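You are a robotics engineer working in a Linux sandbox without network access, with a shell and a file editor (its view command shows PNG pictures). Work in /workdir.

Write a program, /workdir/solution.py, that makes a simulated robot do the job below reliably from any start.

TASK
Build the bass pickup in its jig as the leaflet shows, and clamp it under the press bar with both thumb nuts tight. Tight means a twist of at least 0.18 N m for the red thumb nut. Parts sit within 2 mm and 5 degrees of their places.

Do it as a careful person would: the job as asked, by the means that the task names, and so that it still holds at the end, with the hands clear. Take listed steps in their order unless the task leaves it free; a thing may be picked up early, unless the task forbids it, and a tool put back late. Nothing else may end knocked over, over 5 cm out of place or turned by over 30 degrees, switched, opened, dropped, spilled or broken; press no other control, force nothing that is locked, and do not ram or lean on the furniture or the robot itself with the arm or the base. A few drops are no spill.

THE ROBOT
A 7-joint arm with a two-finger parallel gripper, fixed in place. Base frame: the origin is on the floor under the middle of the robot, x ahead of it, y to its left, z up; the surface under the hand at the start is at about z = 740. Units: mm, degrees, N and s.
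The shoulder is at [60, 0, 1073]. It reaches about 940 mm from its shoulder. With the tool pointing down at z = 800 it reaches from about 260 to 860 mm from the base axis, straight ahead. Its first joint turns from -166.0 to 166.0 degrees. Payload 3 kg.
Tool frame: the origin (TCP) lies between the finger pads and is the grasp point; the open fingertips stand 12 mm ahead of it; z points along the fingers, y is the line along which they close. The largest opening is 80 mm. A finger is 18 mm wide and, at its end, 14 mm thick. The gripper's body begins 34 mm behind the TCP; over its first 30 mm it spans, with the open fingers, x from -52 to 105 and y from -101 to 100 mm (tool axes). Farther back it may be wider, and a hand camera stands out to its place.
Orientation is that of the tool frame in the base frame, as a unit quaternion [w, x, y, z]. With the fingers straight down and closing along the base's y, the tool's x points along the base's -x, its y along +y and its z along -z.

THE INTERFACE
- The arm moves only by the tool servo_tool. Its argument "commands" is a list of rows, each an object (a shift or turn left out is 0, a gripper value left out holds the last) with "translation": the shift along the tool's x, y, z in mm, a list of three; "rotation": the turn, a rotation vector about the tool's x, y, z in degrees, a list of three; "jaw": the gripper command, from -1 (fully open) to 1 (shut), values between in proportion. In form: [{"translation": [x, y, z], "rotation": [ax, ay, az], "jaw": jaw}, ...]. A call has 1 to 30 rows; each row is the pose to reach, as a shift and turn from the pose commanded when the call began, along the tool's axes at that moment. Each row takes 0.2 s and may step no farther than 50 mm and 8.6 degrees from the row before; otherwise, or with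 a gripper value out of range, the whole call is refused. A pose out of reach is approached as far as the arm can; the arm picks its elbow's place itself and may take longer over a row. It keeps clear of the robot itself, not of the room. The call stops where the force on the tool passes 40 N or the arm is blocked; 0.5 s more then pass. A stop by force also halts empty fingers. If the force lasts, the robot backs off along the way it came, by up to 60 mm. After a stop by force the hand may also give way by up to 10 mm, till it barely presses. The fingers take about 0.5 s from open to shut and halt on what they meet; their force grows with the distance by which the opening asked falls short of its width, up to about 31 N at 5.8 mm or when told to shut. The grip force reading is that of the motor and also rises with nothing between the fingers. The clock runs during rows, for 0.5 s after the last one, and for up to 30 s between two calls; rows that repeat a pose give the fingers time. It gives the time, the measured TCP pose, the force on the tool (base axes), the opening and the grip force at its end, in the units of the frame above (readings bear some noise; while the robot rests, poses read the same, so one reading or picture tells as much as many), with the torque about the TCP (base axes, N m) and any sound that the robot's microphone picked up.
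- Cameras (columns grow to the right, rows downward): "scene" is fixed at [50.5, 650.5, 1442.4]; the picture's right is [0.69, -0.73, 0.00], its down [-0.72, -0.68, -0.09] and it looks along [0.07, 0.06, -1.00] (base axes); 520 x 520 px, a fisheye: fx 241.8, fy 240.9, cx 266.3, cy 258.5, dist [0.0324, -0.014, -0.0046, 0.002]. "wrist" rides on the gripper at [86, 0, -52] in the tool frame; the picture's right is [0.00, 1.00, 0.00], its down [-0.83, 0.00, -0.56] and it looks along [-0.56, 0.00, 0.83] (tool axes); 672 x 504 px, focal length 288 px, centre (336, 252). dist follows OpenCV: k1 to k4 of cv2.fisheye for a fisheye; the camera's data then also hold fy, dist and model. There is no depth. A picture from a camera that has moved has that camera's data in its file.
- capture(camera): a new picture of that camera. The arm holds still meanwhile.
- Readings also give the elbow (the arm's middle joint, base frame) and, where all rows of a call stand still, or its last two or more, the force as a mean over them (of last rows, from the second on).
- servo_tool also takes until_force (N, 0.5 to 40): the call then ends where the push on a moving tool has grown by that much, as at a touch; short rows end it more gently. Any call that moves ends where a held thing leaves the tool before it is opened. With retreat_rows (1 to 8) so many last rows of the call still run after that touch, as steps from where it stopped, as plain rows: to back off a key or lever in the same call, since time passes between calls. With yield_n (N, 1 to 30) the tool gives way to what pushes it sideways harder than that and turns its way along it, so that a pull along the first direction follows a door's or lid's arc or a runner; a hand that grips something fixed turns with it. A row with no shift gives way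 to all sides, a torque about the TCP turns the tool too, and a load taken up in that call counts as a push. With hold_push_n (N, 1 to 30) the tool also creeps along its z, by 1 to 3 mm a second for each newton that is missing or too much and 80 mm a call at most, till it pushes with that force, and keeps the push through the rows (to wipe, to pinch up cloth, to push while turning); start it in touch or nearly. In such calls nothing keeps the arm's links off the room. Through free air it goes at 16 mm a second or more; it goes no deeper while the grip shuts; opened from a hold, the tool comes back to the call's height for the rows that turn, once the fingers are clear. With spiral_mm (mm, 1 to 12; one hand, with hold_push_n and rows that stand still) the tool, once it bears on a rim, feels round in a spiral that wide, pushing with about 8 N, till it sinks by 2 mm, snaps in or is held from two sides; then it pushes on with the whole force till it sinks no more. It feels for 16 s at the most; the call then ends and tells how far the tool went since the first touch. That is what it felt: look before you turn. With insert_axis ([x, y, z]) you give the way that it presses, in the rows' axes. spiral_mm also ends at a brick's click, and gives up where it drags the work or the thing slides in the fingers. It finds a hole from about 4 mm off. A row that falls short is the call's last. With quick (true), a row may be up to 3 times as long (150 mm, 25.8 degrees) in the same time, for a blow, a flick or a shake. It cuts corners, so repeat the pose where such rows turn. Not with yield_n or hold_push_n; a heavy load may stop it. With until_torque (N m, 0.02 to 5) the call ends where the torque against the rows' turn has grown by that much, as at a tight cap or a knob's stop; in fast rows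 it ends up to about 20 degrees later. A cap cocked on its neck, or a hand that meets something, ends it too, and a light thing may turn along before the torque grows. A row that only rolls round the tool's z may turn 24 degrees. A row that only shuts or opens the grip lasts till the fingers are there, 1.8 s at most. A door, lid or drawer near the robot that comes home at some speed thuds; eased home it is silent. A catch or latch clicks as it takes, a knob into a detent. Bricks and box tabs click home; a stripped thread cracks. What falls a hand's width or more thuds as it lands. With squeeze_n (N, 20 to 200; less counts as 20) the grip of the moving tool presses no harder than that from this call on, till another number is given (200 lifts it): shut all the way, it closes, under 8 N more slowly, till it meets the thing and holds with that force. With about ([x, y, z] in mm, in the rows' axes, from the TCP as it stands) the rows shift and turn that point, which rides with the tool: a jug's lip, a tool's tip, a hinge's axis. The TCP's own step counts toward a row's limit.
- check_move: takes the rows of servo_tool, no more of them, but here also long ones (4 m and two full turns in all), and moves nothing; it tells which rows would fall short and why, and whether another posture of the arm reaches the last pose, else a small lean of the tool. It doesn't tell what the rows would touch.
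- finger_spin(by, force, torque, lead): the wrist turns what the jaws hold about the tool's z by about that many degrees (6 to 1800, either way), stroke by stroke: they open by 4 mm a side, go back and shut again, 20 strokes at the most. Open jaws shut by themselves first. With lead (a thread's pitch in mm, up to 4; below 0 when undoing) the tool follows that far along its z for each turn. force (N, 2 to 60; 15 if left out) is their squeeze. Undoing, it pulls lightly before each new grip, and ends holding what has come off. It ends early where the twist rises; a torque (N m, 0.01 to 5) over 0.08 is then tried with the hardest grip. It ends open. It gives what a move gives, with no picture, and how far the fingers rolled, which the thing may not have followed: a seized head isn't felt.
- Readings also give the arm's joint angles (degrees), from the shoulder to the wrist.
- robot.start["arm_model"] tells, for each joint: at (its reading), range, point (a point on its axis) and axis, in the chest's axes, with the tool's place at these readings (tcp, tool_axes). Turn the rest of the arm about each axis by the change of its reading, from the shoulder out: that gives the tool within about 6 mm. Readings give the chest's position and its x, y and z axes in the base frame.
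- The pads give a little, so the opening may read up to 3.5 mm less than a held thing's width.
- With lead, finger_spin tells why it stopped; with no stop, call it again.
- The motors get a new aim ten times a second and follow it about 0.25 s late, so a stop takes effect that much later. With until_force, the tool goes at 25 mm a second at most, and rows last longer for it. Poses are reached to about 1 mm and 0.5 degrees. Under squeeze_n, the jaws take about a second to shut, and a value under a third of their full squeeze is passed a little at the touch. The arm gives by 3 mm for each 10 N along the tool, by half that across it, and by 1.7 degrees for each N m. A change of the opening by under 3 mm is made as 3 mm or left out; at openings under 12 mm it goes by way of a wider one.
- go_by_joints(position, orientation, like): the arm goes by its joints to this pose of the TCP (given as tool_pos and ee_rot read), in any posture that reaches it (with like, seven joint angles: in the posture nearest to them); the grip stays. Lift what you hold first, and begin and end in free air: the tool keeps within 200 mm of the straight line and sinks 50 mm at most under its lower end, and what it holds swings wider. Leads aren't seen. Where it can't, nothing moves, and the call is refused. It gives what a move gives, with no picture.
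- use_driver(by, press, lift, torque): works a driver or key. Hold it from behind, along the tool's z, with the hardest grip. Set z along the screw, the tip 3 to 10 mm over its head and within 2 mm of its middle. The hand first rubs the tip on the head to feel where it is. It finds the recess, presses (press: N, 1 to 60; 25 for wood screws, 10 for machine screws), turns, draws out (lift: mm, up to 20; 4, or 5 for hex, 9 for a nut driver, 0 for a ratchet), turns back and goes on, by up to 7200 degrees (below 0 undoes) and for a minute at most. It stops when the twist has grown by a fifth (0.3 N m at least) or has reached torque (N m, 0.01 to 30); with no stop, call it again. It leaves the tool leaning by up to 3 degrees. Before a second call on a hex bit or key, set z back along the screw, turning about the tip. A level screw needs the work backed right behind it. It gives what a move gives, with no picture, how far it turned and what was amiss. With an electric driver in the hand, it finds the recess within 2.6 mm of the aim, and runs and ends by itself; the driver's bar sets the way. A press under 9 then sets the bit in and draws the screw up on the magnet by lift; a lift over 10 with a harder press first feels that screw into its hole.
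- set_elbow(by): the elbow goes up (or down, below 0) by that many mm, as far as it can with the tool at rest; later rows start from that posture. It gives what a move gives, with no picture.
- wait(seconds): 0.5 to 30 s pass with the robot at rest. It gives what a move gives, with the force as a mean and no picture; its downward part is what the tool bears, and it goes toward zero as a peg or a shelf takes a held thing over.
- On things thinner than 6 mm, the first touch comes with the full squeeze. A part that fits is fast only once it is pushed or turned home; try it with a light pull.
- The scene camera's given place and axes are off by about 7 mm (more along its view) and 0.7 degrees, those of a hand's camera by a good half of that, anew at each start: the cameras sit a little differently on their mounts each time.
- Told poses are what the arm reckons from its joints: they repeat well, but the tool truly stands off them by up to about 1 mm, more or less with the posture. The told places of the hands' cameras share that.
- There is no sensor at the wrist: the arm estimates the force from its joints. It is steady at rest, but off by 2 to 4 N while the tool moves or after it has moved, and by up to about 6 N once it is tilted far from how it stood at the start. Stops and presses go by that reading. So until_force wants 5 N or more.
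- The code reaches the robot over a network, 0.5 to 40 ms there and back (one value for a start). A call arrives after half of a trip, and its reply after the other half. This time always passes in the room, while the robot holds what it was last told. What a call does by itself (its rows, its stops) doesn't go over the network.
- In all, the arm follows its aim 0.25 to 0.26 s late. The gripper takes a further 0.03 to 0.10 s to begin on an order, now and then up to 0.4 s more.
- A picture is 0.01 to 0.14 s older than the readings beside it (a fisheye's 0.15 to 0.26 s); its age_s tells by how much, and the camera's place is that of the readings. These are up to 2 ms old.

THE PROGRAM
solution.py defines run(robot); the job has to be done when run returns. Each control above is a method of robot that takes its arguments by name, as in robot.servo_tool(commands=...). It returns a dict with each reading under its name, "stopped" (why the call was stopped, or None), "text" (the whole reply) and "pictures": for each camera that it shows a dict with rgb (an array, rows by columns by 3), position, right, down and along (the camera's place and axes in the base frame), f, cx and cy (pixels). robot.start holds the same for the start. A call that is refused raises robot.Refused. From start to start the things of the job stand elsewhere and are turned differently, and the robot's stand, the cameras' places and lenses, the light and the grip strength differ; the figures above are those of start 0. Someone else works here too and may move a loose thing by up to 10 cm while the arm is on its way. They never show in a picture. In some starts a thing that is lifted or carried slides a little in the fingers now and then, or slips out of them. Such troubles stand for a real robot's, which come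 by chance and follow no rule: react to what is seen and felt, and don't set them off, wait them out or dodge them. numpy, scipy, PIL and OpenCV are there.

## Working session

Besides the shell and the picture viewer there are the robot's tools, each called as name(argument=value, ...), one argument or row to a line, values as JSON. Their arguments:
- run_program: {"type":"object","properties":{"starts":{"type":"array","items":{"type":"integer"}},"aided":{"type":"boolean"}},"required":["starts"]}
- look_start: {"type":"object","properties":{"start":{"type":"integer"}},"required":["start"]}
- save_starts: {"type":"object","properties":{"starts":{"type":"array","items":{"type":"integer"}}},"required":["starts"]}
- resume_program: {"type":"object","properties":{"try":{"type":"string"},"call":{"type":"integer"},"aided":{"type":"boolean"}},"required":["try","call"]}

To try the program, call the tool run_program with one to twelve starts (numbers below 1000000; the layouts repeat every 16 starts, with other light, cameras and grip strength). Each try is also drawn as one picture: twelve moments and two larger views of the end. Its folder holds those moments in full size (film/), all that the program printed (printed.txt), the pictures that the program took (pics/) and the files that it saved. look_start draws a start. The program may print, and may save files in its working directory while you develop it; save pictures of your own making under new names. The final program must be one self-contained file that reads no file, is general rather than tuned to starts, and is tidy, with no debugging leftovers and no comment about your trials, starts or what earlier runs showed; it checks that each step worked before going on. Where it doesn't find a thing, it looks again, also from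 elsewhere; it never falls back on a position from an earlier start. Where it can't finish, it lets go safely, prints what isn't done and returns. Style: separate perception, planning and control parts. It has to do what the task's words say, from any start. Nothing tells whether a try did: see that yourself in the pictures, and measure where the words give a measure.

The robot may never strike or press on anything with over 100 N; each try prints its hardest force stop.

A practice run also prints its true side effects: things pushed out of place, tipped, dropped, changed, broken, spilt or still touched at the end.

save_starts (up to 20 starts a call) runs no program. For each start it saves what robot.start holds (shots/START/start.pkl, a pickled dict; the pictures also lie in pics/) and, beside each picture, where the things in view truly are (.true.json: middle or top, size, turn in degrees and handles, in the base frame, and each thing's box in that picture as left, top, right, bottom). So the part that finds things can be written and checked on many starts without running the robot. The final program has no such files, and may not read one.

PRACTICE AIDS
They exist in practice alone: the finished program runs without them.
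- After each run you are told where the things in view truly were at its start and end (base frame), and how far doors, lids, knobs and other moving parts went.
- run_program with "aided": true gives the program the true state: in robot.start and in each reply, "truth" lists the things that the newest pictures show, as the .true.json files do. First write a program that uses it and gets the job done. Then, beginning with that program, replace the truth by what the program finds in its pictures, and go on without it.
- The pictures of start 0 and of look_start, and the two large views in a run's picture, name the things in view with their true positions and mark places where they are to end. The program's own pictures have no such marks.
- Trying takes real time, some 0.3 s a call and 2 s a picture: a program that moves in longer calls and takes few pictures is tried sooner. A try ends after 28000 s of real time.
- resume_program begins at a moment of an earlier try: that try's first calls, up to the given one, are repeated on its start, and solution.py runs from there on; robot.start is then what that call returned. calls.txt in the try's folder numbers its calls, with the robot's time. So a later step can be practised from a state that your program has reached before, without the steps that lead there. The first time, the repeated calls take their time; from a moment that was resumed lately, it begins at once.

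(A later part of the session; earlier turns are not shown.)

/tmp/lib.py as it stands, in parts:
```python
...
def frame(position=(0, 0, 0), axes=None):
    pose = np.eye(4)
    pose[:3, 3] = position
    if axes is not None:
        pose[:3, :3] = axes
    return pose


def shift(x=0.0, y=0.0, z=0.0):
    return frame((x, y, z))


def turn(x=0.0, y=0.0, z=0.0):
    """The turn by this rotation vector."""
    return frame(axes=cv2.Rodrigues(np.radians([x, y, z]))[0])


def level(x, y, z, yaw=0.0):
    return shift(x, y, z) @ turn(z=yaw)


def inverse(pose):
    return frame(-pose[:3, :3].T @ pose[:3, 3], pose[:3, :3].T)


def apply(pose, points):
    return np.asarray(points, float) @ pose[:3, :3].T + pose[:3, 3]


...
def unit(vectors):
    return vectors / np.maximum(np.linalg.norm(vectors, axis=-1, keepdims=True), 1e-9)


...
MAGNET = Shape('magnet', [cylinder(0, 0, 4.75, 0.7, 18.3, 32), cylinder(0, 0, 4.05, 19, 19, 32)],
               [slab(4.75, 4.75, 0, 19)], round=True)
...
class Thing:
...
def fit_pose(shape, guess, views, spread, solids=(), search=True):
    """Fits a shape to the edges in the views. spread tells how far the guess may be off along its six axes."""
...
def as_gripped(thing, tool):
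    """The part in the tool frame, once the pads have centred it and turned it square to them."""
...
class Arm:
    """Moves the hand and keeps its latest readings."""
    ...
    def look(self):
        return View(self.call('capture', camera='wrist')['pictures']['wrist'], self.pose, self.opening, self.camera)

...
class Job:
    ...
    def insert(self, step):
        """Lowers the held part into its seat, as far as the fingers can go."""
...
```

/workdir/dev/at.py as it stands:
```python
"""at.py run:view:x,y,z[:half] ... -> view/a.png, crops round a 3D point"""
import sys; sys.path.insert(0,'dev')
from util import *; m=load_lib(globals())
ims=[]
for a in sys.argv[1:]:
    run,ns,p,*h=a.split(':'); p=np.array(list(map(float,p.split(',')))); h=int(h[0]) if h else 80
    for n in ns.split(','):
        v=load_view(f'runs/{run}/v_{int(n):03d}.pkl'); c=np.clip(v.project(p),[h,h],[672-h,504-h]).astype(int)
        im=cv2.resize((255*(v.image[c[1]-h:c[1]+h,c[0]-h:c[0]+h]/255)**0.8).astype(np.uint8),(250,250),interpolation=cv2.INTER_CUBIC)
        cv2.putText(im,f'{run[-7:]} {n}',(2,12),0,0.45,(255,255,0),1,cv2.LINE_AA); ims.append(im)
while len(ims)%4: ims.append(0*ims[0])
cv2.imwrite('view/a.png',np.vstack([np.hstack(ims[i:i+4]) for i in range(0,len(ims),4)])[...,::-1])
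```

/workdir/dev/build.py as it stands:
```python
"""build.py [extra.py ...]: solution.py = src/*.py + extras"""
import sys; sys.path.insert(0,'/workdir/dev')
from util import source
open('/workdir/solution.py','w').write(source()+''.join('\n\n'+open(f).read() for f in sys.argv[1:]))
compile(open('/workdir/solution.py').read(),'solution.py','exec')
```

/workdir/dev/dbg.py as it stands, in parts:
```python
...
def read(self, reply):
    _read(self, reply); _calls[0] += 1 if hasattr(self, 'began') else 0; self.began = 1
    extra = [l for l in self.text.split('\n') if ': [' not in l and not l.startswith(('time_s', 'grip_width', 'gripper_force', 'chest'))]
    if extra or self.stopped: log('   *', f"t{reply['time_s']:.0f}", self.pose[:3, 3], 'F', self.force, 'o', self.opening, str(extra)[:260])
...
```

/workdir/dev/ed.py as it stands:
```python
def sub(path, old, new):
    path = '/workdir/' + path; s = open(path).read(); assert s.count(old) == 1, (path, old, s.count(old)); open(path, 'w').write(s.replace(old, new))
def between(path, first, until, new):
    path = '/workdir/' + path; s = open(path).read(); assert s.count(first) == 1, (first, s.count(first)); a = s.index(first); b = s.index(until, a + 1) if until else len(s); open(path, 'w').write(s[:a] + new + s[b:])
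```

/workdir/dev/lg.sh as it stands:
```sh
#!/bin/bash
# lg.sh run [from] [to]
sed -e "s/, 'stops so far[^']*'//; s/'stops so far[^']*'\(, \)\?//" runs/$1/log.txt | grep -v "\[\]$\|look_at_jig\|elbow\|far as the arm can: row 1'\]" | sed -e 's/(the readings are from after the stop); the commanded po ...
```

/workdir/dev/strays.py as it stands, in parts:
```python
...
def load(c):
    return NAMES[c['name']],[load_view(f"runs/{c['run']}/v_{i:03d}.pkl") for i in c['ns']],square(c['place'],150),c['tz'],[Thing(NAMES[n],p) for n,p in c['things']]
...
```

run_program(
  starts=[122,123,124,125,126,127,128,129,130,131,132,133],
)

```text
start 122: the program ran to its end; ended at 918 s after 468 calls; force stops 0; side effects: none; picture: runs/027_start122/film.png
truly, at the start (base frame, mm): brass baseplate middle [714.0, 426.0, 746.0], turned -30.0 degrees; wound coil middle [697.0, 304.0, 747.0], turned -173.0 degrees; wound coil middle [732.0, 234.0, 747.0], turned -38.0 degrees; rod magnet middle [741.0, -103.0, 749.0], turned 27.0 degrees; rod magnet middle [633.0, -243.0, 749.0], turned 23.0 degrees; rod magnet middle [559.0, 138.0, 749.0], turned -42.0 degrees; rod magnet middle [674.0, -44.0, 749.0], turned 55.0 degrees; rod magnet middle [830.0, -164.0, 749.0], turned 77.0 degrees; rod magnet middle [472.0, 178.0, 749.0], turned -48.0 degrees; rod magnet middle [544.0, 24.0, 749.0], turned 139.0 degrees; rod magnet middle [406.0, -103.0, 749.0], turned 67.0 degrees; pickup cover shell middle [569.0, 434.0, 748.0], turned -143.0 degrees; press bar middle [810.0, -241.0, 746.0], turned -9.0 degrees; red thumb nut middle [446.0, -282.0, 747.0], turned 177.0 degrees; red thumb nut middle [750.0, 10.0, 747.0], turned -13.0 degrees; magnet holder middle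 [610.0, -125.0, 748.0], turned -90.0 degrees
truly, at the end (base frame, mm): pickup cover shell middle [645.0, 100.0, 767.0], turned -90.0 degrees; press bar middle [645.0, 100.0, 784.0], turned 90.0 degrees; red thumb nut middle [645.0, 32.0, 798.0], turned -143.0 degrees; red thumb nut middle [645.0, 168.0, 798.0], turned 35.0 degrees; pickup leaflet middle [887.0, 84.0, 873.0], turned -91.0 degrees; plate rest middle [585.0, 300.0, 745.0], turned -90.0 degrees; magnet holder middle [610.0, -125.0, 748.0], turned -90.0 degrees
A thumb nut is tight at about 0.30 N m.
A thumb nut is tight at about 0.48 N m.
The pickup is built and clamped.
real time 994 s, 468 calls, 110 pictures

start 123: the program ran to its end; ended at 435 s after 292 calls; force stops 0; side effects: none; picture: runs/027_start123/film.png
truly, at the start (base frame, mm): brass baseplate middle [763.0, 479.0, 746.0], turned -60.0 degrees; wound coil middle [733.0, 246.0, 747.0], turned -36.0 degrees; wound coil middle [615.0, 504.0, 747.0], turned 87.0 degrees; rod magnet middle [814.0, -208.0, 749.0], turned 163.0 degrees; rod magnet middle [680.0, -185.0, 749.0], turned -65.0 degrees; rod magnet middle [541.0, -16.0, 749.0], turned 38.0 degrees; rod magnet middle [615.0, -125.0, 749.0], turned 64.0 degrees; rod magnet middle [747.0, 0.0, 749.0], turned -67.0 degrees; rod magnet middle [697.0, 109.0, 749.0], turned 111.0 degrees; rod magnet middle [466.0, -102.0, 749.0], turned 98.0 degrees; rod magnet middle [733.0, 124.0, 749.0], turned 37.0 degrees; pickup cover shell middle [525.0, 229.0, 748.0], turned 124.0 degrees; press bar middle [701.0, 5.0, 746.0], turned -92.0 degrees; red thumb nut middle [442.0, 175.0, 747.0], turned 8.0 degrees; red thumb nut middle [426.0, -24.0,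 747.0], turned 143.0 degrees
truly, at the end (base frame, mm): brass baseplate middle [645.0, 200.0, 762.0], turned -90.0 degrees; wound coil middle [634.0, 199.0, 766.0], turned -90.0 degrees; wound coil middle [657.0, 200.0, 766.0], turned 90.0 degrees; rod magnet middle [657.0, 209.0, 768.0], turned -169.0 degrees; rod magnet middle [657.0, 190.0, 768.0], turned -36.0 degrees; rod magnet middle [634.0, 209.0, 768.0], turned 99.0 degrees; rod magnet middle [634.0, 228.0, 768.0], turned 79.0 degrees; rod magnet middle [692.0, 103.0, 749.0], turned 114.0 degrees; rod magnet middle [656.0, 171.0, 768.0], turned 127.0 degrees; pickup cover shell middle [525.0, 229.0, 748.0], turned 124.0 degrees; press bar middle [701.0, 5.0, 746.0], turned -92.0 degrees; red thumb nut middle [442.0, 175.0, 747.0], turned 8.0 degrees; red thumb nut middle [426.0, -24.0, 747.0], turned 143.0 degrees; magnet holder middle [610.0, -25.0, 748.0], turned -90.0 degrees; pickup leaflet middle [895.0, 140.0, 873.0], turned -89.0 degrees; plate rest middle [585.0, 400.0, 745.0], turned -90.0 degrees
Trying again: a move fell short (stopped in row 8: the held thing left the tool; the commanded pose is now the measured one).
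Stopped: there is no free place for the magnet. Not done: fit a magnet (1), fit a cover (1), fit a press bar (1), fit a thumb nut (2), tighten a thumb nut (2).
real time 583 s, 292 calls, 93 pictures

start 124: the program ran to its end; ended at 1014 s after 526 calls; force stops 0; side effects: none; picture: runs/027_start124/film.png
truly, at the start (base frame, mm): brass baseplate middle [570.0, 385.0, 754.0], turned -180.0 degrees; wound coil middle [550.0, 217.0, 747.0], turned -75.0 degrees; wound coil middle [747.0, 521.0, 747.0], turned 47.0 degrees; rod magnet middle [723.0, 248.0, 749.0], turned -52.0 degrees; rod magnet middle [563.0, 285.0, 749.0], turned -78.0 degrees; rod magnet middle [689.0, 78.0, 749.0], turned -162.0 degrees; rod magnet middle [698.0, -172.0, 749.0], turned -172.0 degrees; rod magnet middle [733.0, 294.0, 749.0], turned 33.0 degrees; rod magnet middle [673.0, -116.0, 749.0], turned -20.0 degrees; rod magnet middle [765.0, 273.0, 749.0], turned 32.0 degrees; rod magnet middle [420.0, -43.0, 749.0], turned -28.0 degrees; pickup cover shell middle [502.0, 592.0, 748.0], turned 41.0 degrees; press bar middle [747.0, 91.0, 746.0], turned -93.0 degrees; red thumb nut middle [530.0, 136.0, 747.0], turned -40.0 degrees; red thumb nut middle [455.0, 142.0, 747.0], turned 117.0 degrees; plate rest middle [597.0, 431.0, 745.0], turned -96.0 degrees
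truly, at the end (base frame, mm): brass baseplate middle [645.0, 200.0, 762.0], turned 90.0 degrees; pickup cover shell middle [646.0, 200.0, 767.0], turned 90.0 degrees; press bar middle [646.0, 200.0, 784.0], turned -90.0 degrees; red thumb nut middle [645.0, 268.0, 798.0], turned -11.0 degrees; red thumb nut middle [645.0, 132.0, 798.0], turned 91.0 degrees; pickup leaflet middle [887.0, 243.0, 873.0], turned -90.0 degrees; magnet holder middle [610.0, -25.0, 748.0], turned -90.0 degrees; plate rest middle [598.0, 432.0, 745.0], turned -97.0 degrees
Trying again: a move fell short (stopped in row 4: the held thing left the tool; the commanded pose is now the measured one).
Trying again: a move fell short (stopped in row 5: the held thing left the tool; the commanded pose is now the measured one).
A thumb nut is tight at about 0.45 N m.
A thumb nut is tight at about 0.45 N m.
The pickup is built and clamped.
real time 1045 s, 526 calls, 134 pictures

start 125: the program ran to its end; ended at 969 s after 451 calls; force stops 0; side effects: none; picture: runs/027_start125/film.png
truly, at the start (base frame, mm): brass baseplate middle [411.0, 568.0, 746.0], turned 79.0 degrees; wound coil middle [718.0, 408.0, 747.0], turned -89.0 degrees; wound coil middle [514.0, 429.0, 747.0], turned 172.0 degrees; rod magnet middle [442.0, 148.0, 749.0], turned -145.0 degrees; rod magnet middle [539.0, 296.0, 749.0], turned -176.0 degrees; rod magnet middle [445.0, 212.0, 749.0], turned -53.0 degrees; rod magnet middle [752.0, 59.0, 749.0], turned 171.0 degrees; rod magnet middle [499.0, 114.0, 749.0], turned -109.0 degrees; rod magnet middle [754.0, 176.0, 749.0], turned 121.0 degrees; rod magnet middle [515.0, 164.0, 749.0], turned 169.0 degrees; rod magnet middle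 [643.0, -42.0, 749.0], turned 3.0 degrees; pickup cover shell middle [677.0, 556.0, 748.0], turned -157.0 degrees; press bar middle [700.0, 179.0, 746.0], turned -83.0 degrees; red thumb nut middle [708.0, 312.0, 747.0], turned -179.0 degrees; red thumb nut middle [676.0, 35.0, 747.0], turned -58.0 degrees; magnet holder middle [610.0, 175.0, 748.0], turned -90.0 degrees
truly, at the end (base frame, mm): brass baseplate middle [645.0, 400.0, 762.0], turned 90.0 degrees; pickup cover shell middle [645.0, 401.0, 767.0], turned 90.0 degrees; press bar middle [645.0, 401.0, 784.0], turned -90.0 degrees; red thumb nut middle [645.0, 468.0, 798.0], turned 96.0 degrees; red thumb nut middle [645.0, 332.0, 798.0], turned -73.0 degrees; pickup leaflet middle [894.0, 273.0, 873.0], turned -84.0 degrees; plate rest middle [585.0, 600.0, 745.0], turned -90.0 degrees; magnet holder middle [610.0, 175.0, 748.0], turned -90.0 degrees
A thumb nut is tight at about 0.39 N m.
A thumb nut is tight at about 0.30 N m.
The pickup is built and clamped.
real time 1057 s, 451 calls, 116 pictures

start 126: the program ran to its end; ended at 1121 s after 657 calls; force stops 0; side effects: none; picture: runs/027_start126/film.png
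truly, at the start (base frame, mm): brass baseplate middle [266.0, 463.0, 752.0], turned -117.0 degrees; wound coil middle [393.0, 680.0, 747.0], turned -38.0 degrees; wound coil middle [410.0, 447.0, 747.0], turned 27.0 degrees; rod magnet middle [499.0, 647.0, 749.0], turned 105.0 degrees; rod magnet middle [421.0, 531.0, 749.0], turned 173.0 degrees; rod magnet middle [724.0, 373.0, 749.0], turned -51.0 degrees; rod magnet middle [729.0, 266.0, 749.0], turned -24.0 degrees; rod magnet middle [759.0, 422.0, 749.0], turned 173.0 degrees; rod magnet middle [561.0, 622.0, 749.0], turned -168.0 degrees; rod magnet middle [797.0, 313.0, 749.0], turned 131.0 degrees; rod magnet middle [444.0, 415.0, 749.0], turned 78.0 degrees; pickup cover shell middle [277.0, 771.0, 748.0], turned 114.0 degrees; press bar middle [577.0, 271.0, 746.0], turned -27.0 degrees; red thumb nut middle [520.0, 399.0, 747.0], turned -38.0 degrees; red thumb nut middle [856.0, 389.0, 747.0], turned -5.0 degrees; magnet holder middle [661.0, 343.0, 748.0], turned -45.0 degrees
truly, at the end (base frame, mm): brass baseplate middle [527.0, 526.0, 762.0], turned -45.0 degrees; pickup cover shell middle [528.0, 526.0, 767.0], turned 135.0 degrees; press bar middle [527.0, 527.0, 784.0], turned -45.0 degrees; red thumb nut middle [479.0, 575.0, 798.0], turned -24.0 degrees; red thumb nut middle [575.0, 479.0, 798.0], turned 126.0 degrees; pickup leaflet middle [700.0, 722.0, 873.0], turned -50.0 degrees; magnet holder middle [661.0, 343.0, 748.0], turned -45.0 degrees; plate rest middle [265.0, 530.0, 745.0], turned -13.0 degrees
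A thumb nut is tight at about 0.26 N m.
A thumb nut is tight at about 0.36 N m.
The pickup is built and clamped.
real time 1195 s, 657 calls, 120 pictures

start 127: the program ran to its end; ended at 1356 s after 908 calls; force stops 0; side effects: none; picture: runs/027_start127/film.png
truly, at the start (base frame, mm): brass baseplate middle [500.0, 81.0, 746.0], turned -37.0 degrees; wound coil middle [491.0, 240.0, 747.0], turned 93.0 degrees; wound coil middle [678.0, 426.0, 747.0], turned -67.0 degrees; rod magnet middle [715.0, 276.0, 749.0], turned -130.0 degrees; rod magnet middle [722.0, -194.0, 749.0], turned -17.0 degrees; rod magnet middle [637.0, -144.0, 749.0], turned -160.0 degrees; rod magnet middle [552.0, -230.0, 749.0], turned 125.0 degrees; rod magnet middle [733.0, -114.0, 749.0], turned 21.0 degrees; rod magnet middle [797.0, 255.0, 749.0], turned -14.0 degrees; rod magnet middle [708.0, 32.0, 749.0], turned -129.0 degrees; pickup cover shell middle [470.0, 484.0, 748.0], turned -147.0 degrees; press bar middle [832.0, -116.0, 746.0], turned -93.0 degrees; red thumb nut middle [708.0, 87.0, 747.0], turned 46.0 degrees; red thumb nut middle [756.0, -74.0, 747.0], turned 41.0 degrees; magnet holder middle [610.0, -25.0, 748.0], turned -90.0 degrees
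truly, at the end (base frame, mm): brass baseplate middle [645.0, 200.0, 762.0], turned -90.0 degrees; pickup cover shell middle [645.0, 200.0, 767.0], turned -90.0 degrees; press bar middle [645.0, 200.0, 784.0], turned -90.0 degrees; red thumb nut middle [645.0, 268.0, 798.0], turned -12.0 degrees; red thumb nut middle [645.0, 132.0, 798.0], turned 48.0 degrees; pickup leaflet middle [922.0, 212.0, 873.0], turned -88.0 degrees; plate rest middle [585.0, 400.0, 745.0], turned -90.0 degrees; magnet holder middle [610.0, -25.0, 748.0], turned -90.0 degrees
A thumb nut is tight at about 0.22 N m.
A thumb nut is tight at about 0.25 N m.
The pickup is built and clamped.
real time 1464 s, 908 calls, 102 pictures

start 128: the program ran to its end; ended at 980 s after 492 calls; force stops 0; side effects: none; picture: runs/027_start128/film.png
truly, at the start (base frame, mm): brass baseplate middle [623.0, 626.0, 746.0], turned 129.0 degrees; wound coil middle [548.0, 232.0, 747.0], turned 30.0 degrees; wound coil middle [669.0, 477.0, 747.0], turned -31.0 degrees; rod magnet middle [777.0, 56.0, 749.0], turned 62.0 degrees; rod magnet middle [468.0, 49.0, 749.0], turned 139.0 degrees; rod magnet middle [545.0, 158.0, 749.0], turned -25.0 degrees; rod magnet middle [479.0, 166.0, 749.0], turned 120.0 degrees; rod magnet middle [464.0, 20.0, 749.0], turned 17.0 degrees; rod magnet middle [607.0, -25.0, 749.0], turned -66.0 degrees; rod magnet middle [706.0, 382.0, 749.0], turned 14.0 degrees; pickup cover shell middle [534.0, 375.0, 748.0], turned -92.0 degrees; press bar middle [700.0, 100.0, 746.0], turned -93.0 degrees; red thumb nut middle [654.0, -45.0, 747.0], turned -86.0 degrees; red thumb nut middle [462.0, -58.0, 747.0], turned -138.0 degrees; magnet holder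 middle [610.0, 75.0, 748.0], turned -90.0 degrees
truly, at the end (base frame, mm): brass baseplate middle [645.0, 300.0, 762.0], turned -90.0 degrees; pickup cover shell middle [645.0, 300.0, 767.0], turned -90.0 degrees; press bar middle [645.0, 301.0, 784.0], turned -90.0 degrees; red thumb nut middle [645.0, 368.0, 798.0], turned -98.0 degrees; red thumb nut middle [645.0, 232.0, 798.0], turned -133.0 degrees; pickup leaflet middle [878.0, 351.0, 873.0], turned -90.0 degrees; plate rest middle [585.0, 500.0, 745.0], turned -90.0 degrees; magnet holder middle [610.0, 75.0, 748.0], turned -90.0 degrees
Trying again: a move fell short (stopped in row 15: the held thing left the tool; the commanded pose is now the measured one).
Trying again: a move fell short (stopped in row 4: the held thing left the tool; the commanded pose is now the measured one).
Trying again: a move fell short (stopped in row 4: the held thing left the tool; the commanded pose is now the measured one).
A thumb nut is tight at about 0.32 N m.
A thumb nut is tight at about 0.35 N m.
The pickup is built and clamped.
real time 1030 s, 492 calls, 133 pictures

start 129: the program ran to its end; ended at 893 s after 452 calls; force stops 0; side effects: none; picture: runs/027_start129/film.png
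truly, at the start (base frame, mm): brass baseplate middle [714.0, 432.0, 746.0], turned 144.0 degrees; wound coil middle [458.0, 174.0, 747.0], turned -67.0 degrees; wound coil middle [720.0, 230.0, 747.0], turned 94.0 degrees; rod magnet middle [435.0, 77.0, 749.0], turned -83.0 degrees; rod magnet middle [633.0, -180.0, 749.0], turned -119.0 degrees; rod magnet middle [580.0, 315.0, 749.0], turned -26.0 degrees; rod magnet middle [586.0, -137.0, 749.0], turned -7.0 degrees; rod magnet middle [696.0, -257.0, 749.0], turned 19.0 degrees; rod magnet middle [697.0, -87.0, 749.0], turned 35.0 degrees; rod magnet middle [743.0, -68.0, 749.0], turned 117.0 degrees; rod magnet middle [436.0, -197.0, 749.0], turned -33.0 degrees; pickup cover shell middle [572.0, 530.0, 748.0], turned -131.0 degrees; press bar middle [852.0, -151.0, 746.0], turned -160.0 degrees; red thumb nut middle [494.0, -9.0, 747.0], turned -170.0 degrees; red thumb nut middle [554.0, 188.0, 747.0], turned -84.0 degrees; magnet holder middle [610.0, -25.0, 748.0], turned -90.0 degrees
truly, at the end (base frame, mm): brass baseplate middle [645.0, 200.0, 762.0], turned 90.0 degrees; pickup cover shell middle [646.0, 200.0, 767.0], turned -90.0 degrees; press bar middle [645.0, 200.0, 784.0], turned -90.0 degrees; red thumb nut middle [645.0, 132.0, 798.0], turned 177.0 degrees; red thumb nut middle [645.0, 268.0, 798.0], turned -31.0 degrees; plate rest middle [585.0, 400.0, 745.0], turned -90.0 degrees; pickup leaflet middle [928.0, 252.0, 873.0], turned -89.0 degrees; magnet holder middle [610.0, -25.0, 748.0], turned -90.0 degrees
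Trying again: the baseplate is no longer where it was.
A thumb nut is tight at about 0.41 N m.
A thumb nut is tight at about 0.31 N m.
The pickup is built and clamped.
real time 972 s, 452 calls, 117 pictures

start 130: the program ran to its end; ended at 974 s after 535 calls; force stops 0; side effects: none; picture: runs/027_start130/film.png
truly, at the start (base frame, mm): brass baseplate middle [583.0, 414.0, 753.0], turned 154.0 degrees; wound coil middle [734.0, 192.0, 747.0], turned -63.0 degrees; wound coil middle [531.0, 161.0, 747.0], turned 131.0 degrees; rod magnet middle [441.0, -26.0, 749.0], turned -19.0 degrees; rod magnet middle [682.0, 64.0, 749.0], turned -28.0 degrees; rod magnet middle [530.0, 259.0, 749.0], turned -159.0 degrees; rod magnet middle [748.0, 72.0, 749.0], turned 46.0 degrees; rod magnet middle [578.0, 280.0, 749.0], turned 143.0 degrees; rod magnet middle [383.0, 17.0, 749.0], turned -82.0 degrees; rod magnet middle [601.0, 85.0, 749.0], turned 20.0 degrees; rod magnet middle [493.0, -69.0, 749.0], turned 33.0 degrees; pickup cover shell middle [710.0, 498.0, 748.0], turned 109.0 degrees; press bar middle [891.0, -81.0, 746.0], turned -163.0 degrees; red thumb nut middle [619.0, -221.0, 747.0], turned -34.0 degrees; red thumb nut middle [704.0, -103.0, 747.0], turned 26.0 degrees; magnet holder middle [610.0, -25.0, 748.0], turned -90.0 degrees
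truly, at the end (base frame, mm): brass baseplate middle [645.0, 200.0, 762.0], turned 90.0 degrees; pickup cover shell middle [645.0, 200.0, 767.0], turned 90.0 degrees; press bar middle [645.0, 200.0, 784.0], turned -90.0 degrees; red thumb nut middle [645.0, 132.0, 798.0], turned -8.0 degrees; red thumb nut middle [645.0, 268.0, 798.0], turned 20.0 degrees; pickup leaflet middle [898.0, 257.0, 873.0], turned -95.0 degrees; plate rest middle [626.0, 415.0, 745.0], turned -103.0 degrees; magnet holder middle [610.0, -25.0, 748.0], turned -90.0 degrees
A thumb nut is tight at about 0.40 N m.
A thumb nut is tight at about 0.43 N m.
The pickup is built and clamped.
real time 1060 s, 535 calls, 114 pictures

start 131: the program ran to its end; ended at 863 s after 430 calls; force stops 0; side effects: none; picture: runs/027_start131/film.png
truly, at the start (base frame, mm): brass baseplate middle [457.0, 257.0, 746.0], turned -97.0 degrees; wound coil middle [712.0, 493.0, 747.0], turned -90.0 degrees; wound coil middle [444.0, 512.0, 747.0], turned -110.0 degrees; rod magnet middle [905.0, 88.0, 749.0], turned -153.0 degrees; rod magnet middle [751.0, 395.0, 749.0], turned 77.0 degrees; rod magnet middle [724.0, 293.0, 749.0], turned 79.0 degrees; rod magnet middle [492.0, 176.0, 749.0], turned -50.0 degrees; rod magnet middle [599.0, 189.0, 749.0], turned -31.0 degrees; rod magnet middle [772.0, 282.0, 749.0], turned 111.0 degrees; rod magnet middle [592.0, 417.0, 749.0], turned 165.0 degrees; pickup cover shell middle [567.0, 636.0, 748.0], turned 155.0 degrees; press bar middle [718.0, 65.0, 746.0], turned -104.0 degrees; red thumb nut middle [648.0, -89.0, 747.0], turned 119.0 degrees; red thumb nut middle [475.0, 77.0, 747.0], turned 46.0 degrees
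truly, at the end (base frame, mm): brass baseplate middle [645.0, 300.0, 762.0], turned -90.0 degrees; pickup cover shell middle [645.0, 300.0, 767.0], turned 89.0 degrees; press bar middle [645.0, 300.0, 784.0], turned -90.0 degrees; red thumb nut middle [645.0, 232.0, 798.0], turned 125.0 degrees; red thumb nut middle [645.0, 368.0, 798.0], turned 39.0 degrees; pickup leaflet middle [910.0, 372.0, 873.0], turned -88.0 degrees; plate rest middle [585.0, 500.0, 745.0], turned -90.0 degrees; magnet holder middle [610.0, 75.0, 748.0], turned -90.0 degrees
A thumb nut is tight at about 0.34 N m.
A thumb nut is tight at about 0.31 N m.
The pickup is built and clamped.
real time 912 s, 430 calls, 111 pictures

start 132: the program ran to its end; ended at 871 s after 415 calls; force stops 0; side effects: none; picture: runs/027_start132/film.png
truly, at the start (base frame, mm): brass baseplate middle [498.0, 496.0, 746.0], turned -141.0 degrees; wound coil middle [753.0, 505.0, 747.0], turned -37.0 degrees; wound coil middle [548.0, 358.0, 747.0], turned 39.0 degrees; rod magnet middle [616.0, 273.0, 749.0], turned -154.0 degrees; rod magnet middle [785.0, 293.0, 749.0], turned 82.0 degrees; rod magnet middle [608.0, -11.0, 749.0], turned -98.0 degrees; rod magnet middle [614.0, 220.0, 749.0], turned -113.0 degrees; rod magnet middle [729.0, 218.0, 749.0], turned 114.0 degrees; rod magnet middle [542.0, 261.0, 749.0], turned -29.0 degrees; rod magnet middle [574.0, 162.0, 749.0], turned -127.0 degrees; rod magnet middle [804.0, 371.0, 749.0], turned 171.0 degrees; pickup cover shell middle [546.0, 683.0, 748.0], turned 172.0 degrees; press bar middle [780.0, 149.0, 746.0], turned -87.0 degrees; red thumb nut middle [510.0, 71.0, 747.0], turned -108.0 degrees; red thumb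 nut middle [845.0, -19.0, 747.0], turned -58.0 degrees
truly, at the end (base frame, mm): brass baseplate middle [695.0, 350.0, 762.0], turned -90.0 degrees; pickup cover shell middle [696.0, 351.0, 767.0], turned 90.0 degrees; press bar middle [695.0, 350.0, 784.0], turned -90.0 degrees; red thumb nut middle [695.0, 418.0, 798.0], turned -116.0 degrees; red thumb nut middle [695.0, 282.0, 798.0], turned -67.0 degrees; pickup leaflet middle [942.0, 399.0, 873.0], turned -85.0 degrees; plate rest middle [635.0, 550.0, 745.0], turned -90.0 degrees; magnet holder middle [660.0, 125.0, 748.0], turned -90.0 degrees
A thumb nut is tight at about 0.59 N m.
A thumb nut is tight at about 0.40 N m.
The pickup is built and clamped.
real time 929 s, 415 calls, 116 pictures

start 133: the program ran to its end; ended at 852 s after 407 calls; force stops 0; side effects: none; picture: runs/027_start133/film.png
truly, at the start (base frame, mm): brass baseplate middle [437.0, 684.0, 746.0], turned -18.0 degrees; wound coil middle [437.0, 379.0, 747.0], turned -41.0 degrees; wound coil middle [333.0, 480.0, 747.0], turned -16.0 degrees; rod magnet middle [540.0, 572.0, 749.0], turned -74.0 degrees; rod magnet middle [686.0, 488.0, 749.0], turned -16.0 degrees; rod magnet middle [717.0, 522.0, 749.0], turned 19.0 degrees; rod magnet middle [521.0, 426.0, 749.0], turned -37.0 degrees; rod magnet middle [589.0, 580.0, 749.0], turned -3.0 degrees; rod magnet middle [819.0, 78.0, 749.0], turned -24.0 degrees; rod magnet middle [736.0, 406.0, 749.0], turned 18.0 degrees; rod magnet middle [731.0, 132.0, 749.0], turned -127.0 degrees; pickup cover shell middle [233.0, 692.0, 748.0], turned -162.0 degrees; press bar middle [493.0, 210.0, 746.0], turned 145.0 degrees; red thumb nut middle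 [867.0, 216.0, 747.0], turned -125.0 degrees; red thumb nut middle [788.0, 316.0, 747.0], turned -32.0 degrees
truly, at the end (base frame, mm): brass baseplate middle [598.0, 456.0, 762.0], turned -45.0 degrees; pickup cover shell middle [598.0, 457.0, 767.0], turned 135.0 degrees; press bar middle [597.0, 456.0, 784.0], turned 135.0 degrees; red thumb nut middle [646.0, 408.0, 798.0], turned -92.0 degrees; red thumb nut middle [549.0, 504.0, 798.0], turned 11.0 degrees; pickup leaflet middle [765.0, 668.0, 873.0], turned -48.0 degrees; plate rest middle [414.0, 555.0, 745.0], turned -45.0 degrees
A thumb nut is tight at about 0.40 N m.
A thumb nut is tight at about 0.49 N m.
The pickup is built and clamped.
real time 919 s, 407 calls, 108 pictures
```

```bash
cd /workdir; W=260 dev/lg.sh 027_start123 | tail -45; grep -n "elbow" runs/027_start123/log.txt | tail -3
```

```text
fit look_at_seat v80 magnet q0.78 s0.69 [-0.3  0.1 -0.  -0.  -0.   0. ] -> [656.7 170.6 759.6]
fit(magnet) #247
take(magnet@[ 680.2 -186.2  740.2]/y0/t0, G[-0. -0. 23.] y60 t0 o24) #247
fit refit v81 magnet q0.70 s1.00 [ 0.1  0.5  0.   0.  -0.  -0. ]
lower(16.5, 2.0) #251 -> -0.09
fit refit v82 magnet q0.61 s1.00 [ 0.   0.2  0.  -0.   0.   0. ]
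fit fit_hold v83 magnet q0.67 s0.60 [-0.1  0.2 -0.  -0.   0.4  0. ] -> True
insert(magnet) #256
fit fit_hold v84 magnet q0.63 s0.60 [-0.   0.   0.   0.   0.1  0. ]
fit fit_hold v84 magnet q0.63 s0.60 [-0.1  0.   0.   0.   0.1  0. ]
fit fit_hold v84 magnet q0.60 s0.60 [ 2.2 -0.   0.1 -0.  -7.  -0. ]
fit fit_hold v84 magnet q0.68 s0.56 [-2.6  0.   0.7 -0.4  5.6  0. ]
lined [ 0.6 -0.4 -0.1] [-0.2  0.2  0.4  0.2 -0.1]
lower(8.0) #260 -> 0.33
aside [-0.4 -0.3  0.4  0.2 -0.1]
seen_in_place(magnet) #262
fit look_at_seat v85 magnet q0.80 s0.69 [-0.  -0.4 -0.6  0.   0.  -0. ]
fit look_at_seat v85 magnet q0.70 s0.71 [-0.5 -0.3 -0.   0.  -0.   0. ] -> [657.3 189.9 759. ]
fit(magnet) #264
take(magnet@[ 814.2 -209.7  740.2]/y0/t0, G[-0. -0. 23.] y60 t0 o24) #264
fit refit v86 magnet q0.71 s1.00 [-0.3  0.9 -0.   0.  -0.  -0. ]
lower(16.2, 2.0) #267 -> 0.12
fit refit v87 magnet q0.63 s1.00 [ 0.2  0.3  0.   0.  -0.  -0. ]
fit fit_hold v88 magnet q0.61 s0.58 [ 0.7  0.   0.3 -0.4  0.8 -0. ]
fit fit_hold v88 magnet q0.62 s0.60 [ 0.3 -0.   0.5 -0.8  0.8 -0. ] -> True
insert(magnet) #272
fit fit_hold v89 magnet q0.67 s0.60 [-0.   0.1  0.  -0.1  0.1 -0. ]
lined [-0.1  0.   0.4] [-0.1  0.   0.2  0.3  0.4]
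lower(8.4) #276 -> 0.44
aside [-0.4 -0.1  0.2  0.1  0.4]
seen_in_place(magnet) #278
fit look_at_seat v90 magnet q0.86 s0.69 [-0.1 -0.1 -1.   0.  -0.  -0. ]
fit look_at_seat v90 magnet q0.31 s0.69 [-0.4 -0.  -0.   0.  -0.   0. ] -> [657.  208.9 758.6]
fit(magnet) #280
take(magnet@[697.4 108.7 740.3]/y-0/t0, G[ 1.2  2.1 22.6] y150 t24 o16) #280
fit refit v91 magnet q0.67 s1.00 [-0.2 -0.1  0.   0.   0.  -0. ]
lower(24.4, 2.0) #282 -> 0.12
fit refit v92 magnet q0.62 s0.94 [ 0.1  0.1 -0.   0.   0.   0. ] -> True
set_down() #287
!! Stuck('there is no free place for the magnet')
withdraw() #287
set_down() #288
!! Stuck('there is no free place for the magnet')
lower(78.6, 2.0) #288
* t432 [697.9 111.5 763.9] F [-0.5  2.3  1.2] o 8.4 ["stopped in row 4: touch"] -> 23.6
9:  elbow [ 37.   32.6  23.   88.3 -13.4  62.    7.6] [48.7 30.8  8.3 88.6 -4.4 61.   2.6] [0.2 0.2 0.8]
11:  elbow [  44.1   40.2   44.9   86.3  -33.9   54.4 -157.1] [  58.2   34.    25.4   87.4  -17.9   50.3 -165.1] [ 0.1 -0.5  0.4]
15:  elbow [ 41.2  42.3 -36.4  96.4  48.4  71.2  34.9] [ 26.4  37.3 -17.8  97.6  36.4  64.7  40.8] [-0.3  0.2  0.6]
```

```bash
cd /workdir; grep -A9 "take(magnet@.*G\[ *-\?[0-9.]* \+-\?[1-9][0-9.]* " runs/0*/log.txt | grep "take(magnet\|fit_hold\|!!" | cut -c1-190 | head -40; python3 dev/at.py 027_start123:91,92:697,109,750:90
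```

```text
runs/012_start0/log.txt:  take(magnet@[894.1  76.8 740.2]/y0/t0, G[-1.4 -2.4 21.8] y60 t28 o24) #316
runs/013_start19/log.txt:  take(magnet@[903.8  89.2 739.3]/y0/t0, G[-2.  -2.  21.8] y45 t28 o24) #231
runs/015_start23/log.txt:  take(magnet@[618.7 633.2 740. ]/y0/t0, G[-1.  -1.8 16.9] y60 t20 o24) #242
runs/015_start23/log.txt-   fit fit_hold v81 magnet q0.67 s0.58 [-1.3  0.   0.2 -0.5 -0.5 -0. ]
runs/015_start23/log.txt:  take(magnet@[628.3 593.  740.1]/y0/t0, G[-0.3 -1.  15.9] y75 t10 o24) #272
runs/015_start23/log.txt-   fit fit_hold v89 magnet q0.69 s0.53 [ 0.   0.1  0.1 -0.1 -0.7 -0. ]
runs/015_start26/log.txt:  take(magnet@[ 829.7 -164.1  740.2]/y0/t0, G[-0.5 -2.  16.9] y75 t20 o24) #249
runs/015_start26/log.txt-   fit fit_hold v85 magnet q0.42 s0.53 [ 0.4  0.1 -0.3 -0.1  2.9  0. ]
runs/015_start32/log.txt:  take(magnet@[894.6  77.6 740.2]/y0/t0, G[-1.7 -3.  17.5] y-120 t35 o24) #232
runs/015_start32/log.txt-   fit fit_hold v81 magnet q0.67 s0.57 [-0.2 -0.  -0.1  0.6 -0.   0. ]
runs/018_start35/log.txt:  take(magnet@[903.9  88.6 739.7]/y0/t0, G[-2.  -2.  21.8] y45 t28 o24) #241
runs/018_start35/log.txt-   fit fit_hold v80 magnet q0.57 s0.57 [ 0.2  0.   0.1 -0.  -0.1 -0. ]
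runs/018_start35/log.txt-   fit fit_hold v80 magnet q0.70 s0.58 [-0.9 -0.1  0.5  0.1 -1.5 -0. ]
runs/018_start39/log.txt:  take(magnet@[619.2 632.2 740. ]/y-0/t0, G[-1.  -1.8 16.9] y60 t20 o24) #244
runs/018_start39/log.txt-   fit fit_hold v82 magnet q0.70 s0.49 [-1.6 -0.   0.3 -0.1 -0.7 -0. ]
runs/019_start62/log.txt:  take(magnet@[561.  622.5 739.8]/y0/t0, G[-0.8 -2.9 23. ] y75 t0 o24) #122
runs/019_start62/log.txt-   fit fit_hold v46 magnet q0.65 s0.56 [-0.1  0.1 -0.   0.  -0.4 -0. ]
runs/019_start62/log.txt-   fit fit_hold v47 magnet q0.66 s0.56 [-0.2  0.1  0.1  0.1  0.2  0. ]
runs/019_start62/log.txt:  take(magnet@[760.1 423.3 739.8]/y0/t0, G[-0.3 -1.  15.9] y75 t10 o24) #260
runs/019_start62/log.txt-   fit fit_hold v82 magnet q0.58 s0.53 [ 0.5  0.  -0.1 -0.4  0.1 -0. ]
runs/019_start62/log.txt:  take(magnet@[797.3 313.7 739.8]/y0/t0, G[-0.  -1.  15.9] y90 t10 o24) #290
runs/019_start62/log.txt-   fit fit_hold v90 magnet q0.57 s0.52 [-0.7  0.   0.2 -0.3  0.3 -0. ]
runs/019_start62/log.txt-   fit fit_hold v90 magnet q0.61 s0.49 [-1.3  0.1  0.4 -0.2  0.4 -0. ]
runs/019_start64/log.txt:  take(magnet@[893.9  78.2 739.7]/y0/t0, G[-1.4 -2.4 21.8] y60 t28 o24) #312
runs/019_start64/log.txt-   fit fit_hold v102 magnet q0.70 s0.60 [-2.8 -0.   0.7  0.   3.4 -0. ]
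runs/019_start67/log.txt:  take(magnet@[904.4  89.1 739.6]/y0/t0, G[-2.  -2.  21.8] y45 t28 o24) #232
runs/019_start67/log.txt-   fit fit_hold v80 magnet q0.62 s0.62 [ 0.4 -0.2 -0.3 -0.3  2.7 -0. ]
runs/019_start67/log.txt-   fit fit_hold v80 magnet q0.65 s0.58 [ 0.  -0.2  0.1 -0.4 -1.5  0. ]
runs/019_start67/log.txt-   fit fit_hold v80 magnet q0.69 s0.60 [ 2.1 -0.2 -0.1 -0.2 -3.7 -0. ]
runs/019_start71/log.txt:  take(magnet@[617.7 632.7 739.9]/y0/t0, G[-1.  -1.8 16.9] y60 t20 o24) #224
runs/019_start71/log.txt-   fit fit_hold v77 magnet q0.71 s0.56 [-1.9  0.   0.5 -0.4 -0.7 -0. ]
runs/019_start78/log.txt:  take(magnet@[560.9 621.8 739.8]/y0/t0, G[-0.8 -2.9 23. ] y75 t0 o24) #125
runs/019_start78/log.txt-   fit fit_hold v47 magnet q0.81 s0.54 [ 0.6 -0.1  0.   0.1  0.1  0. ]
runs/019_start78/log.txt-   fit fit_hold v48 magnet q0.82 s0.54 [ 0.  -0.  -0.   0.   0.1  0. ]
runs/019_start78/log.txt:  take(magnet@[759.6 421.8 739.7]/y0/t0, G[-0.3 -1.  15.9] y75 t10 o24) #234
runs/019_start78/log.txt-   fit fit_hold v78 magnet q0.62 s0.49 [-0.6 -0.1  0.3  0.1  0.5  0. ]
runs/019_start78/log.txt-   fit fit_hold v78 magnet q0.68 s0.47 [-0.8 -0.1  0.4  0.2  0.2  0. ]
runs/019_start78/log.txt-   fit fit_hold v78 magnet q0.65 s0.47 [-0.  -0.1  0.4  0.1 -6.5 -0. ]
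runs/019_start78/log.txt-   fit fit_hold v78 magnet q0.62 s0.49 [-3.6 -0.1  2.5  0.2  3.6 -0. ]
runs/019_start78/log.txt:  take(magnet@[797.4 313.1 739.7]/y0/t0, G[-0.  -1.  15.9] y90 t10 o24) #267
```

```bash
cd /workdir; cat dev/sim.py; grep -n "take(magnet@\[697\|take(magnet@\[696" runs/022_start107/log.txt runs/024_start123/log.txt runs/02[01]_start11/log.txt; W=200 dev/lg.sh 027_start123 | grep -n -B3 -A8 "left the tool" | cut -c1-330
```

```text
"""Offline run of the fetch logic (things teleport). sim.py real|shuffled first last"""
import sys,time; sys.path.insert(0,'dev')
from util import *; m=load_lib(globals()); import inv; from top import top
np.set_printoptions(precision=0,suppress=True,linewidth=200)
S=dict(inv.S,leaflet=LEAFLET,coil=COIL)
REAL={}
for run in sorted(glob.glob('runs/*/bench.pkl')): REAL[int(run.split('start')[1].split('/')[0])%16]=[Thing(S[n],p) for n,p in pickle.load(open(run,'rb'))]
def bench_of(ts):
    b=Bench(ts[0].pose,[t for t in ts if t.shape is LEAFLET][0]); b.loose=[t for t in ts if t.shape not in (JIG,LEAFLET)]; return b
POOL={s:[] for s in PARTS}
for ts in REAL.values():
    j=bench_of(ts).jig.pose
    for t in ts:
        if t.shape in PARTS: POOL[t.shape].append(apply(inverse(j),t.pose[:3,3])[:2])
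def layout(kind,n):
    r=np.random.default_rng(n); ts=[Thing(t.shape,t.pose.copy()) for t in REAL[n%16]]
    if kind=='real':
        for t in ts:
            if t.shape is LEAFLET: t.pose=shift(*r.normal(0,1.2,2))@t.pose
            elif t.shape is not JIG and tilt_of(t.pose)<3: t.pose=shift(*r.normal(0,0.7,2))@t.pose
        return bench_of(ts)
    b=bench_of([t for t in ts if t.shape not in PARTS]); leaf=b.fixed[1].pose; foot=level(*leaf[:3,3],yaw_of(leaf))
    for shape in (BAR,PLATE,COVER,COIL,COIL,NUT,NUT)+(MAGNET,)*8:
        while True:
            xy=POOL[shape][r.integers(len(POOL[shape]))]+r.normal(0,25,2); p=level(*apply(b.jig.pose,(*xy,0))[:2],b.table_z,r.uniform(0,360)); t=Thing(shape,p)
            if kind=='fallen' and shape is MAGNET and r.random()<0.3: t.pose=p@ON_ITS_SIDE
            if 320<radius_of(p)<870 and Room(t.solids()).clearance(Room(solids_of(b.things())+[(foot,box((-212,212),(0,300),(-10,30)))]))>15: break
        b.loose.append(t)
    return b
WAYS=[]
def play(b):
    outline=b.outline(); msg=[]; tz=b.table_z
    for step in STEPS:
        shape=step.shape; over=b.jig.pose@shift(z=50)@grip(shape,5).tool; at=over
        for _ in range(12):
            t0=time.time(); mv=next_move(b,shape); dt=time.time()-t0
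            if mv is None: return False,msg+[f'STUCK {shape.name} r{radius_of(b.lying_about(shape)[0].pose):.0f} {dt:.0f}s']
            th=mv.thing; tag=th.shape.name[:4]+('*' if th.shape is not shape else '')+('_' if th.fallen else '')
            if mv.poses:
                if Planner(b.things(),tz).route(at,shift(z=20)@mv.poses[0],swept_hand(50)) is None: return False,msg+['NOROUTE drag '+tag]
                th.pose=level(*(th.pose+mv.poses[-1]-mv.poses[0])[:2,3],tz,yaw_of(th.pose)); at=shift(z=27)@mv.poses[-1]
                msg.append(f'drag {tag} {len(mv.poses)*8} {dt:.0f}s'); continue
            tool=th.pose@mv.grasp.tool
            if Planner(b.things(),tz).route(at,shift(z=27)@tool,swept_hand(mv.grasp.opening)) is None: return False,msg+['NOROUTE to '+tag]
            b.loose.remove(th); held=as_gripped(th,tool); P=Planner(b.things(),tz); at=shift(z=29)@tool
            if th.shape is shape and fit_for_fitting(held):
                way=P.low_route(at,over,swept_hand(2*shape.half[1])+held.solids()); WAYS.append((shape.name,at,way))
                if way is None: return False,msg+['NOROUTE back '+tag]
                break
            spot=P.free_place(held,at,mv.grasp.opening+3,outline,[] if th.shape is shape else b.lying_about(shape))
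            if spot is None: return False,msg+['NOPLACE '+tag]
            rel,rest=release_poses(held); goal=shift(z=8)@spot@rel@inverse(held.pose)
            if P.low_route(at,goal,swept_hand(2*th.shape.half[1])+held.solids()) is None: return False,msg+['NOROUTE place '+tag]
            b.loose.append(Thing(th.shape,level(*spot[:2,3],tz,yaw_of(spot))@rest)); at=shift(z=20)@goal; msg.append(f'move {tag}'+'X'*bool(held_crosswise(held)))
        else: return False,msg+['LOOP '+shape.name]
    return True,msg
if __name__=='__main__':
    for n in (range(int(sys.argv[2]),int(sys.argv[3])) if len(sys.argv)==4 else map(int,sys.argv[2].split(','))):
        b=layout(sys.argv[1],n); t0=time.time(); ok,msg=play(b); print(n,n%16,'ok ' if ok else 'BAD',f'{time.time()-t0:.0f}s','; '.join(msg),flush=True)
        if not ok: pickle.dump([(t.shape.name,t.pose) for t in b.things()],open(f'/tmp/bad_{sys.argv[1]}{n}.pkl','wb'))
runs/022_start107/log.txt:95:  take(magnet@[696.5 109.  739.8]/y0/t0, G[ 1.5 -2.6 23. ] y120 t0 o24) #125
runs/024_start123/log.txt:243:  take(magnet@[696.9 108.  739.9]/y-0/t0, G[ 0. -0. 26.] y135 t0 o24) #243
runs/020_start11/log.txt:341:  take(magnet@[696.6 109.1 739.9]/y0/t0, G[ 0. -0. 26.] y135 t0 o24) #397
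runs/021_start11/log.txt:276:  take(magnet@[697.  108.7 739.8]/y0/t0, G[ 0. -0. 26.] y135 t0 o24) #314
15-fit refit v31 baseplate q0.91 s1.00 [-0.1 -0.  -0.2 -0.   0.  -0.1]
16-fit fit_hold v32 baseplate q0.81 s0.91 [-0.1  0.2  0.3 -0.   0.  -0.1] -> True
17-insert(baseplate) #79
18:* t153 [687.2 306.6 828.1] F [ 0.7  0.7 -0.2] o 0.0 ['stopped in row 8: the held thing left the tool; the commanded pose is now the measured one']
19:!! Setback('a move fell short (stopped in row 8: the held thing left the tool; the commanded pose is now the measured one)')
20-recover() #80
21-look_around([687.2 306.6 828.1]) #82 -> [2]
22-fit(baseplate) #90
23-take(baseplate@[688.9 335.  748.6]/y113/t9, G[11.7  0.  10.5] y0 t0 o65) #90
24-fit refit v37 baseplate q0.86 s1.00 [ 0.8  0.7  0.8 -0.7  0.7 -0.2]
25-lower(32.2, 2.0) #92 -> 0.37
26-fit refit v38 baseplate q0.84 s1.00 [-0.5  0.   0.   0.2 -0.6  0.1]
27-fit fit_hold v39 baseplate q0.84 s0.91 [-0.2  0.2 -0.1 -0.2  0.3  0.1] -> True
```

```bash
cd /workdir; tail -14 runs/027_start123/calls.txt; cat > dev/t41.py <<'EOF'
import pickle
def run(robot):
    np.set_printoptions(precision=2, suppress=True, linewidth=220)
    arm = Arm(robot); arm.camera.mount = pickle.load(open('/workdir/runs/027_start123/v_092.pkl', 'rb'))['mount']
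    print(arm.pose[:3, 3], arm.opening)
    v = arm.look()
    tool = shift(z=-29) @ arm.pose
    held = as_gripped(Thing(MAGNET, level(697.4, 108.7, 740.3)), tool); print(held.pose)
    for ang in (-24, -12, 0, 12, 24):
        g = shift(z=6) @ turn(x=ang) @ shift(z=-6) @ held.pose
        f = fit_pose(MAGNET, v.tool @ g, [v], (2, 1, 2, 3, 3, 0)); h = inverse(v.tool) @ f.pose
        print(ang, round(f.quality, 2), h[:3, 3], h[:3, 2])
    cv2.imwrite('held.png', cv2.resize(v.image[280:480, 236:436, ::-1].astype(np.uint8), None, fx=3, fy=3, interpolation=cv2.INTER_CUBIC))
EOF
python3 dev/build.py dev/t41.py
```

```text
279 412.1 s servo_tool
280 412.1 s capture
281 416.4 s servo_tool
282 416.5 s capture
283 419.6 s servo_tool
284 419.6 s capture
285 420.6 s servo_tool
286 421.9 s servo_tool
287 423.2 s servo_tool
288 424.7 s servo_tool
289 431.1 s servo_tool
290 432.4 s servo_tool
291 433.5 s servo_tool
292 435.0 s servo_tool
```

resume_program(
  try="027_start123",
  call=287,
)

```text
start 123: the program ran to its end; ended at 423 s after 1 calls; force stops 0; side effects: bp rod5 is still touched; picture: runs/028_start123/film.png
truly, at the start (base frame, mm): brass baseplate middle [763.0, 479.0, 746.0], turned -60.0 degrees; wound coil middle [733.0, 246.0, 747.0], turned -36.0 degrees; wound coil middle [615.0, 504.0, 747.0], turned 87.0 degrees; rod magnet middle [814.0, -208.0, 749.0], turned 163.0 degrees; rod magnet middle [680.0, -185.0, 749.0], turned -65.0 degrees; rod magnet middle [541.0, -16.0, 749.0], turned 38.0 degrees; rod magnet middle [615.0, -125.0, 749.0], turned 64.0 degrees; rod magnet middle [747.0, 0.0, 749.0], turned -67.0 degrees; rod magnet middle [697.0, 109.0, 749.0], turned 111.0 degrees; rod magnet middle [466.0,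 -102.0, 749.0], turned 98.0 degrees; rod magnet middle [733.0, 124.0, 749.0], turned 37.0 degrees; pickup cover shell middle [525.0, 229.0, 748.0], turned 124.0 degrees; press bar middle [701.0, 5.0, 746.0], turned -92.0 degrees; red thumb nut middle [442.0, 175.0, 747.0], turned 8.0 degrees; red thumb nut middle [426.0, -24.0, 747.0], turned 143.0 degrees
truly, at the end (base frame, mm): brass baseplate middle [645.0, 200.0, 762.0], turned -90.0 degrees; wound coil middle [634.0, 199.0, 766.0], turned -90.0 degrees; wound coil middle [657.0, 200.0, 766.0], turned 90.0 degrees; rod magnet middle [695.0, 106.0, 779.0], turned 116.0 degrees; rod magnet middle [634.0, 171.0, 768.0], turned 97.0 degrees; pickup cover shell middle [525.0, 229.0, 748.0], turned 124.0 degrees; press bar middle [701.0, 5.0, 746.0], turned -92.0 degrees; red thumb nut middle [442.0, 175.0, 747.0], turned 8.0 degrees; red thumb nut middle [426.0, -24.0, 747.0], turned 143.0 degrees; magnet holder middle [610.0, -25.0, 748.0], turned -90.0 degrees; pickup leaflet middle [895.0, 140.0, 873.0], turned -89.0 degrees; plate rest middle [585.0, 400.0, 745.0], turned -90.0 degrees
[698.  110.8 792.3] 8.4
[[-1.   -0.    0.    0.51]
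 [ 0.    0.91  0.4  -7.09]
 [-0.    0.4  -0.91 21.89]
 [ 0.    0.    0.    1.  ]]
-24 0.74 [-0.36  0.72 23.53] [ 0.03 -0.02 -1.  ]
-12 0.2 [ 0.67 -3.35 23.04] [ 0.03  0.21 -0.98]
0 0.28 [-0.56 -8.73 22.62] [ 0.02  0.42 -0.91]
12 0.2 [  1.64 -10.44  20.94] [ 0.    0.54 -0.84]
24 0.25 [  0.25 -14.79  17.91] [-0.03  0.71 -0.7 ]
```

```bash
cd /workdir; export OMP_NUM_THREADS=1; python3 - <<'EOF'
import sys; sys.path.insert(0,'/workdir/dev')
from ed import *
between('src/40_plan.py', '''    up = hold[:3, 2]
''', '''def held_crosswise''', '''    up = unit(hold[:3, 2] * [1, 0, 1]) if thing.shape is MAGNET else hold[:3, 2]
    along = unit(np.cross([0, 1, 0], up))
    height = np.clip(apply(inverse(hold), (0, 0, 6))[2], 0, thing.shape.height)
    between_pads = apply(hold, (0, 0, height)) * [1, 0, 1]
    return Thing(thing.shape, frame(between_pads - height * up, np.c_[along, np.cross(up, along), up]))


''')
EOF
grep -n -A14 "^def as_gripped" src/40_plan.py; (timeout 560 python3 dev/sim.py real 200 400 > /tmp/s1.txt 2>&1 &); timeout 560 python3 dev/sim.py shuffled 200 400 > /tmp/s2.txt 2>&1; sleep 3; for f in /tmp/s1.txt /tmp/s2.txt; do wc -l $f; grep -v " ok " $f | cut -c1-200; done
```

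```text
99:def as_gripped(thing, tool):
100-    """The part in the tool frame, once the pads have centred it and turned it square to them."""
101-    hold = inverse(tool) @ thing.pose
102-    if thing.fallen:
103-        hold = shift(y=-apply(hold, (0, 0, MAGNET.height / 2))[1]) @ hold
104-        return Thing(MAGNET, hold if hold[1, 1] > 0 else hold @ END_FOR_END)
105-    up = unit(hold[:3, 2] * [1, 0, 1]) if thing.shape is MAGNET else hold[:3, 2]
106-    along = unit(np.cross([0, 1, 0], up))
107-    height = np.clip(apply(inverse(hold), (0, 0, 6))[2], 0, thing.shape.height)
108-    between_pads = apply(hold, (0, 0, height)) * [1, 0, 1]
109-    return Thing(thing.shape, frame(between_pads - height * up, np.c_[along, np.cross(up, along), up]))
110-
111-
112-def held_crosswise(held):
113-    return held.shape is MAGNET and abs(held.pose[1, 2]) > 0.15
117 /tmp/s1.txt
139 /tmp/s2.txt
306 2 BAD 4s move pres*; STUCK magnet r849 1s
```

```bash
cd /workdir; pgrep -af "sim.py|stock.py" | head; python3 dev/build.py dev/dbg.py; python3 -c "import ast;ast.parse(open('solution.py').read());print('ok')"; cut -d' ' -f5- /tmp/s1.txt | tr ';' '\n' | sed 's/^ *//' | awk '{print $1,$2}' | sort | uniq -c | sort -rn | head -20
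```

```text
ok
     60 move magn
     42 move cove
     42 move coil
     39 4s move
     25 3s move
     16 5s move
     16 5s drag
     15 drag pres
     14 move thum
      8 drag cove
      7 move pres
      7 3s 
      6 4s drag
      3 20s drag
      2 6s move
      1 drag coil
      1 7s drag
      1 21s drag
      1 19s drag
```

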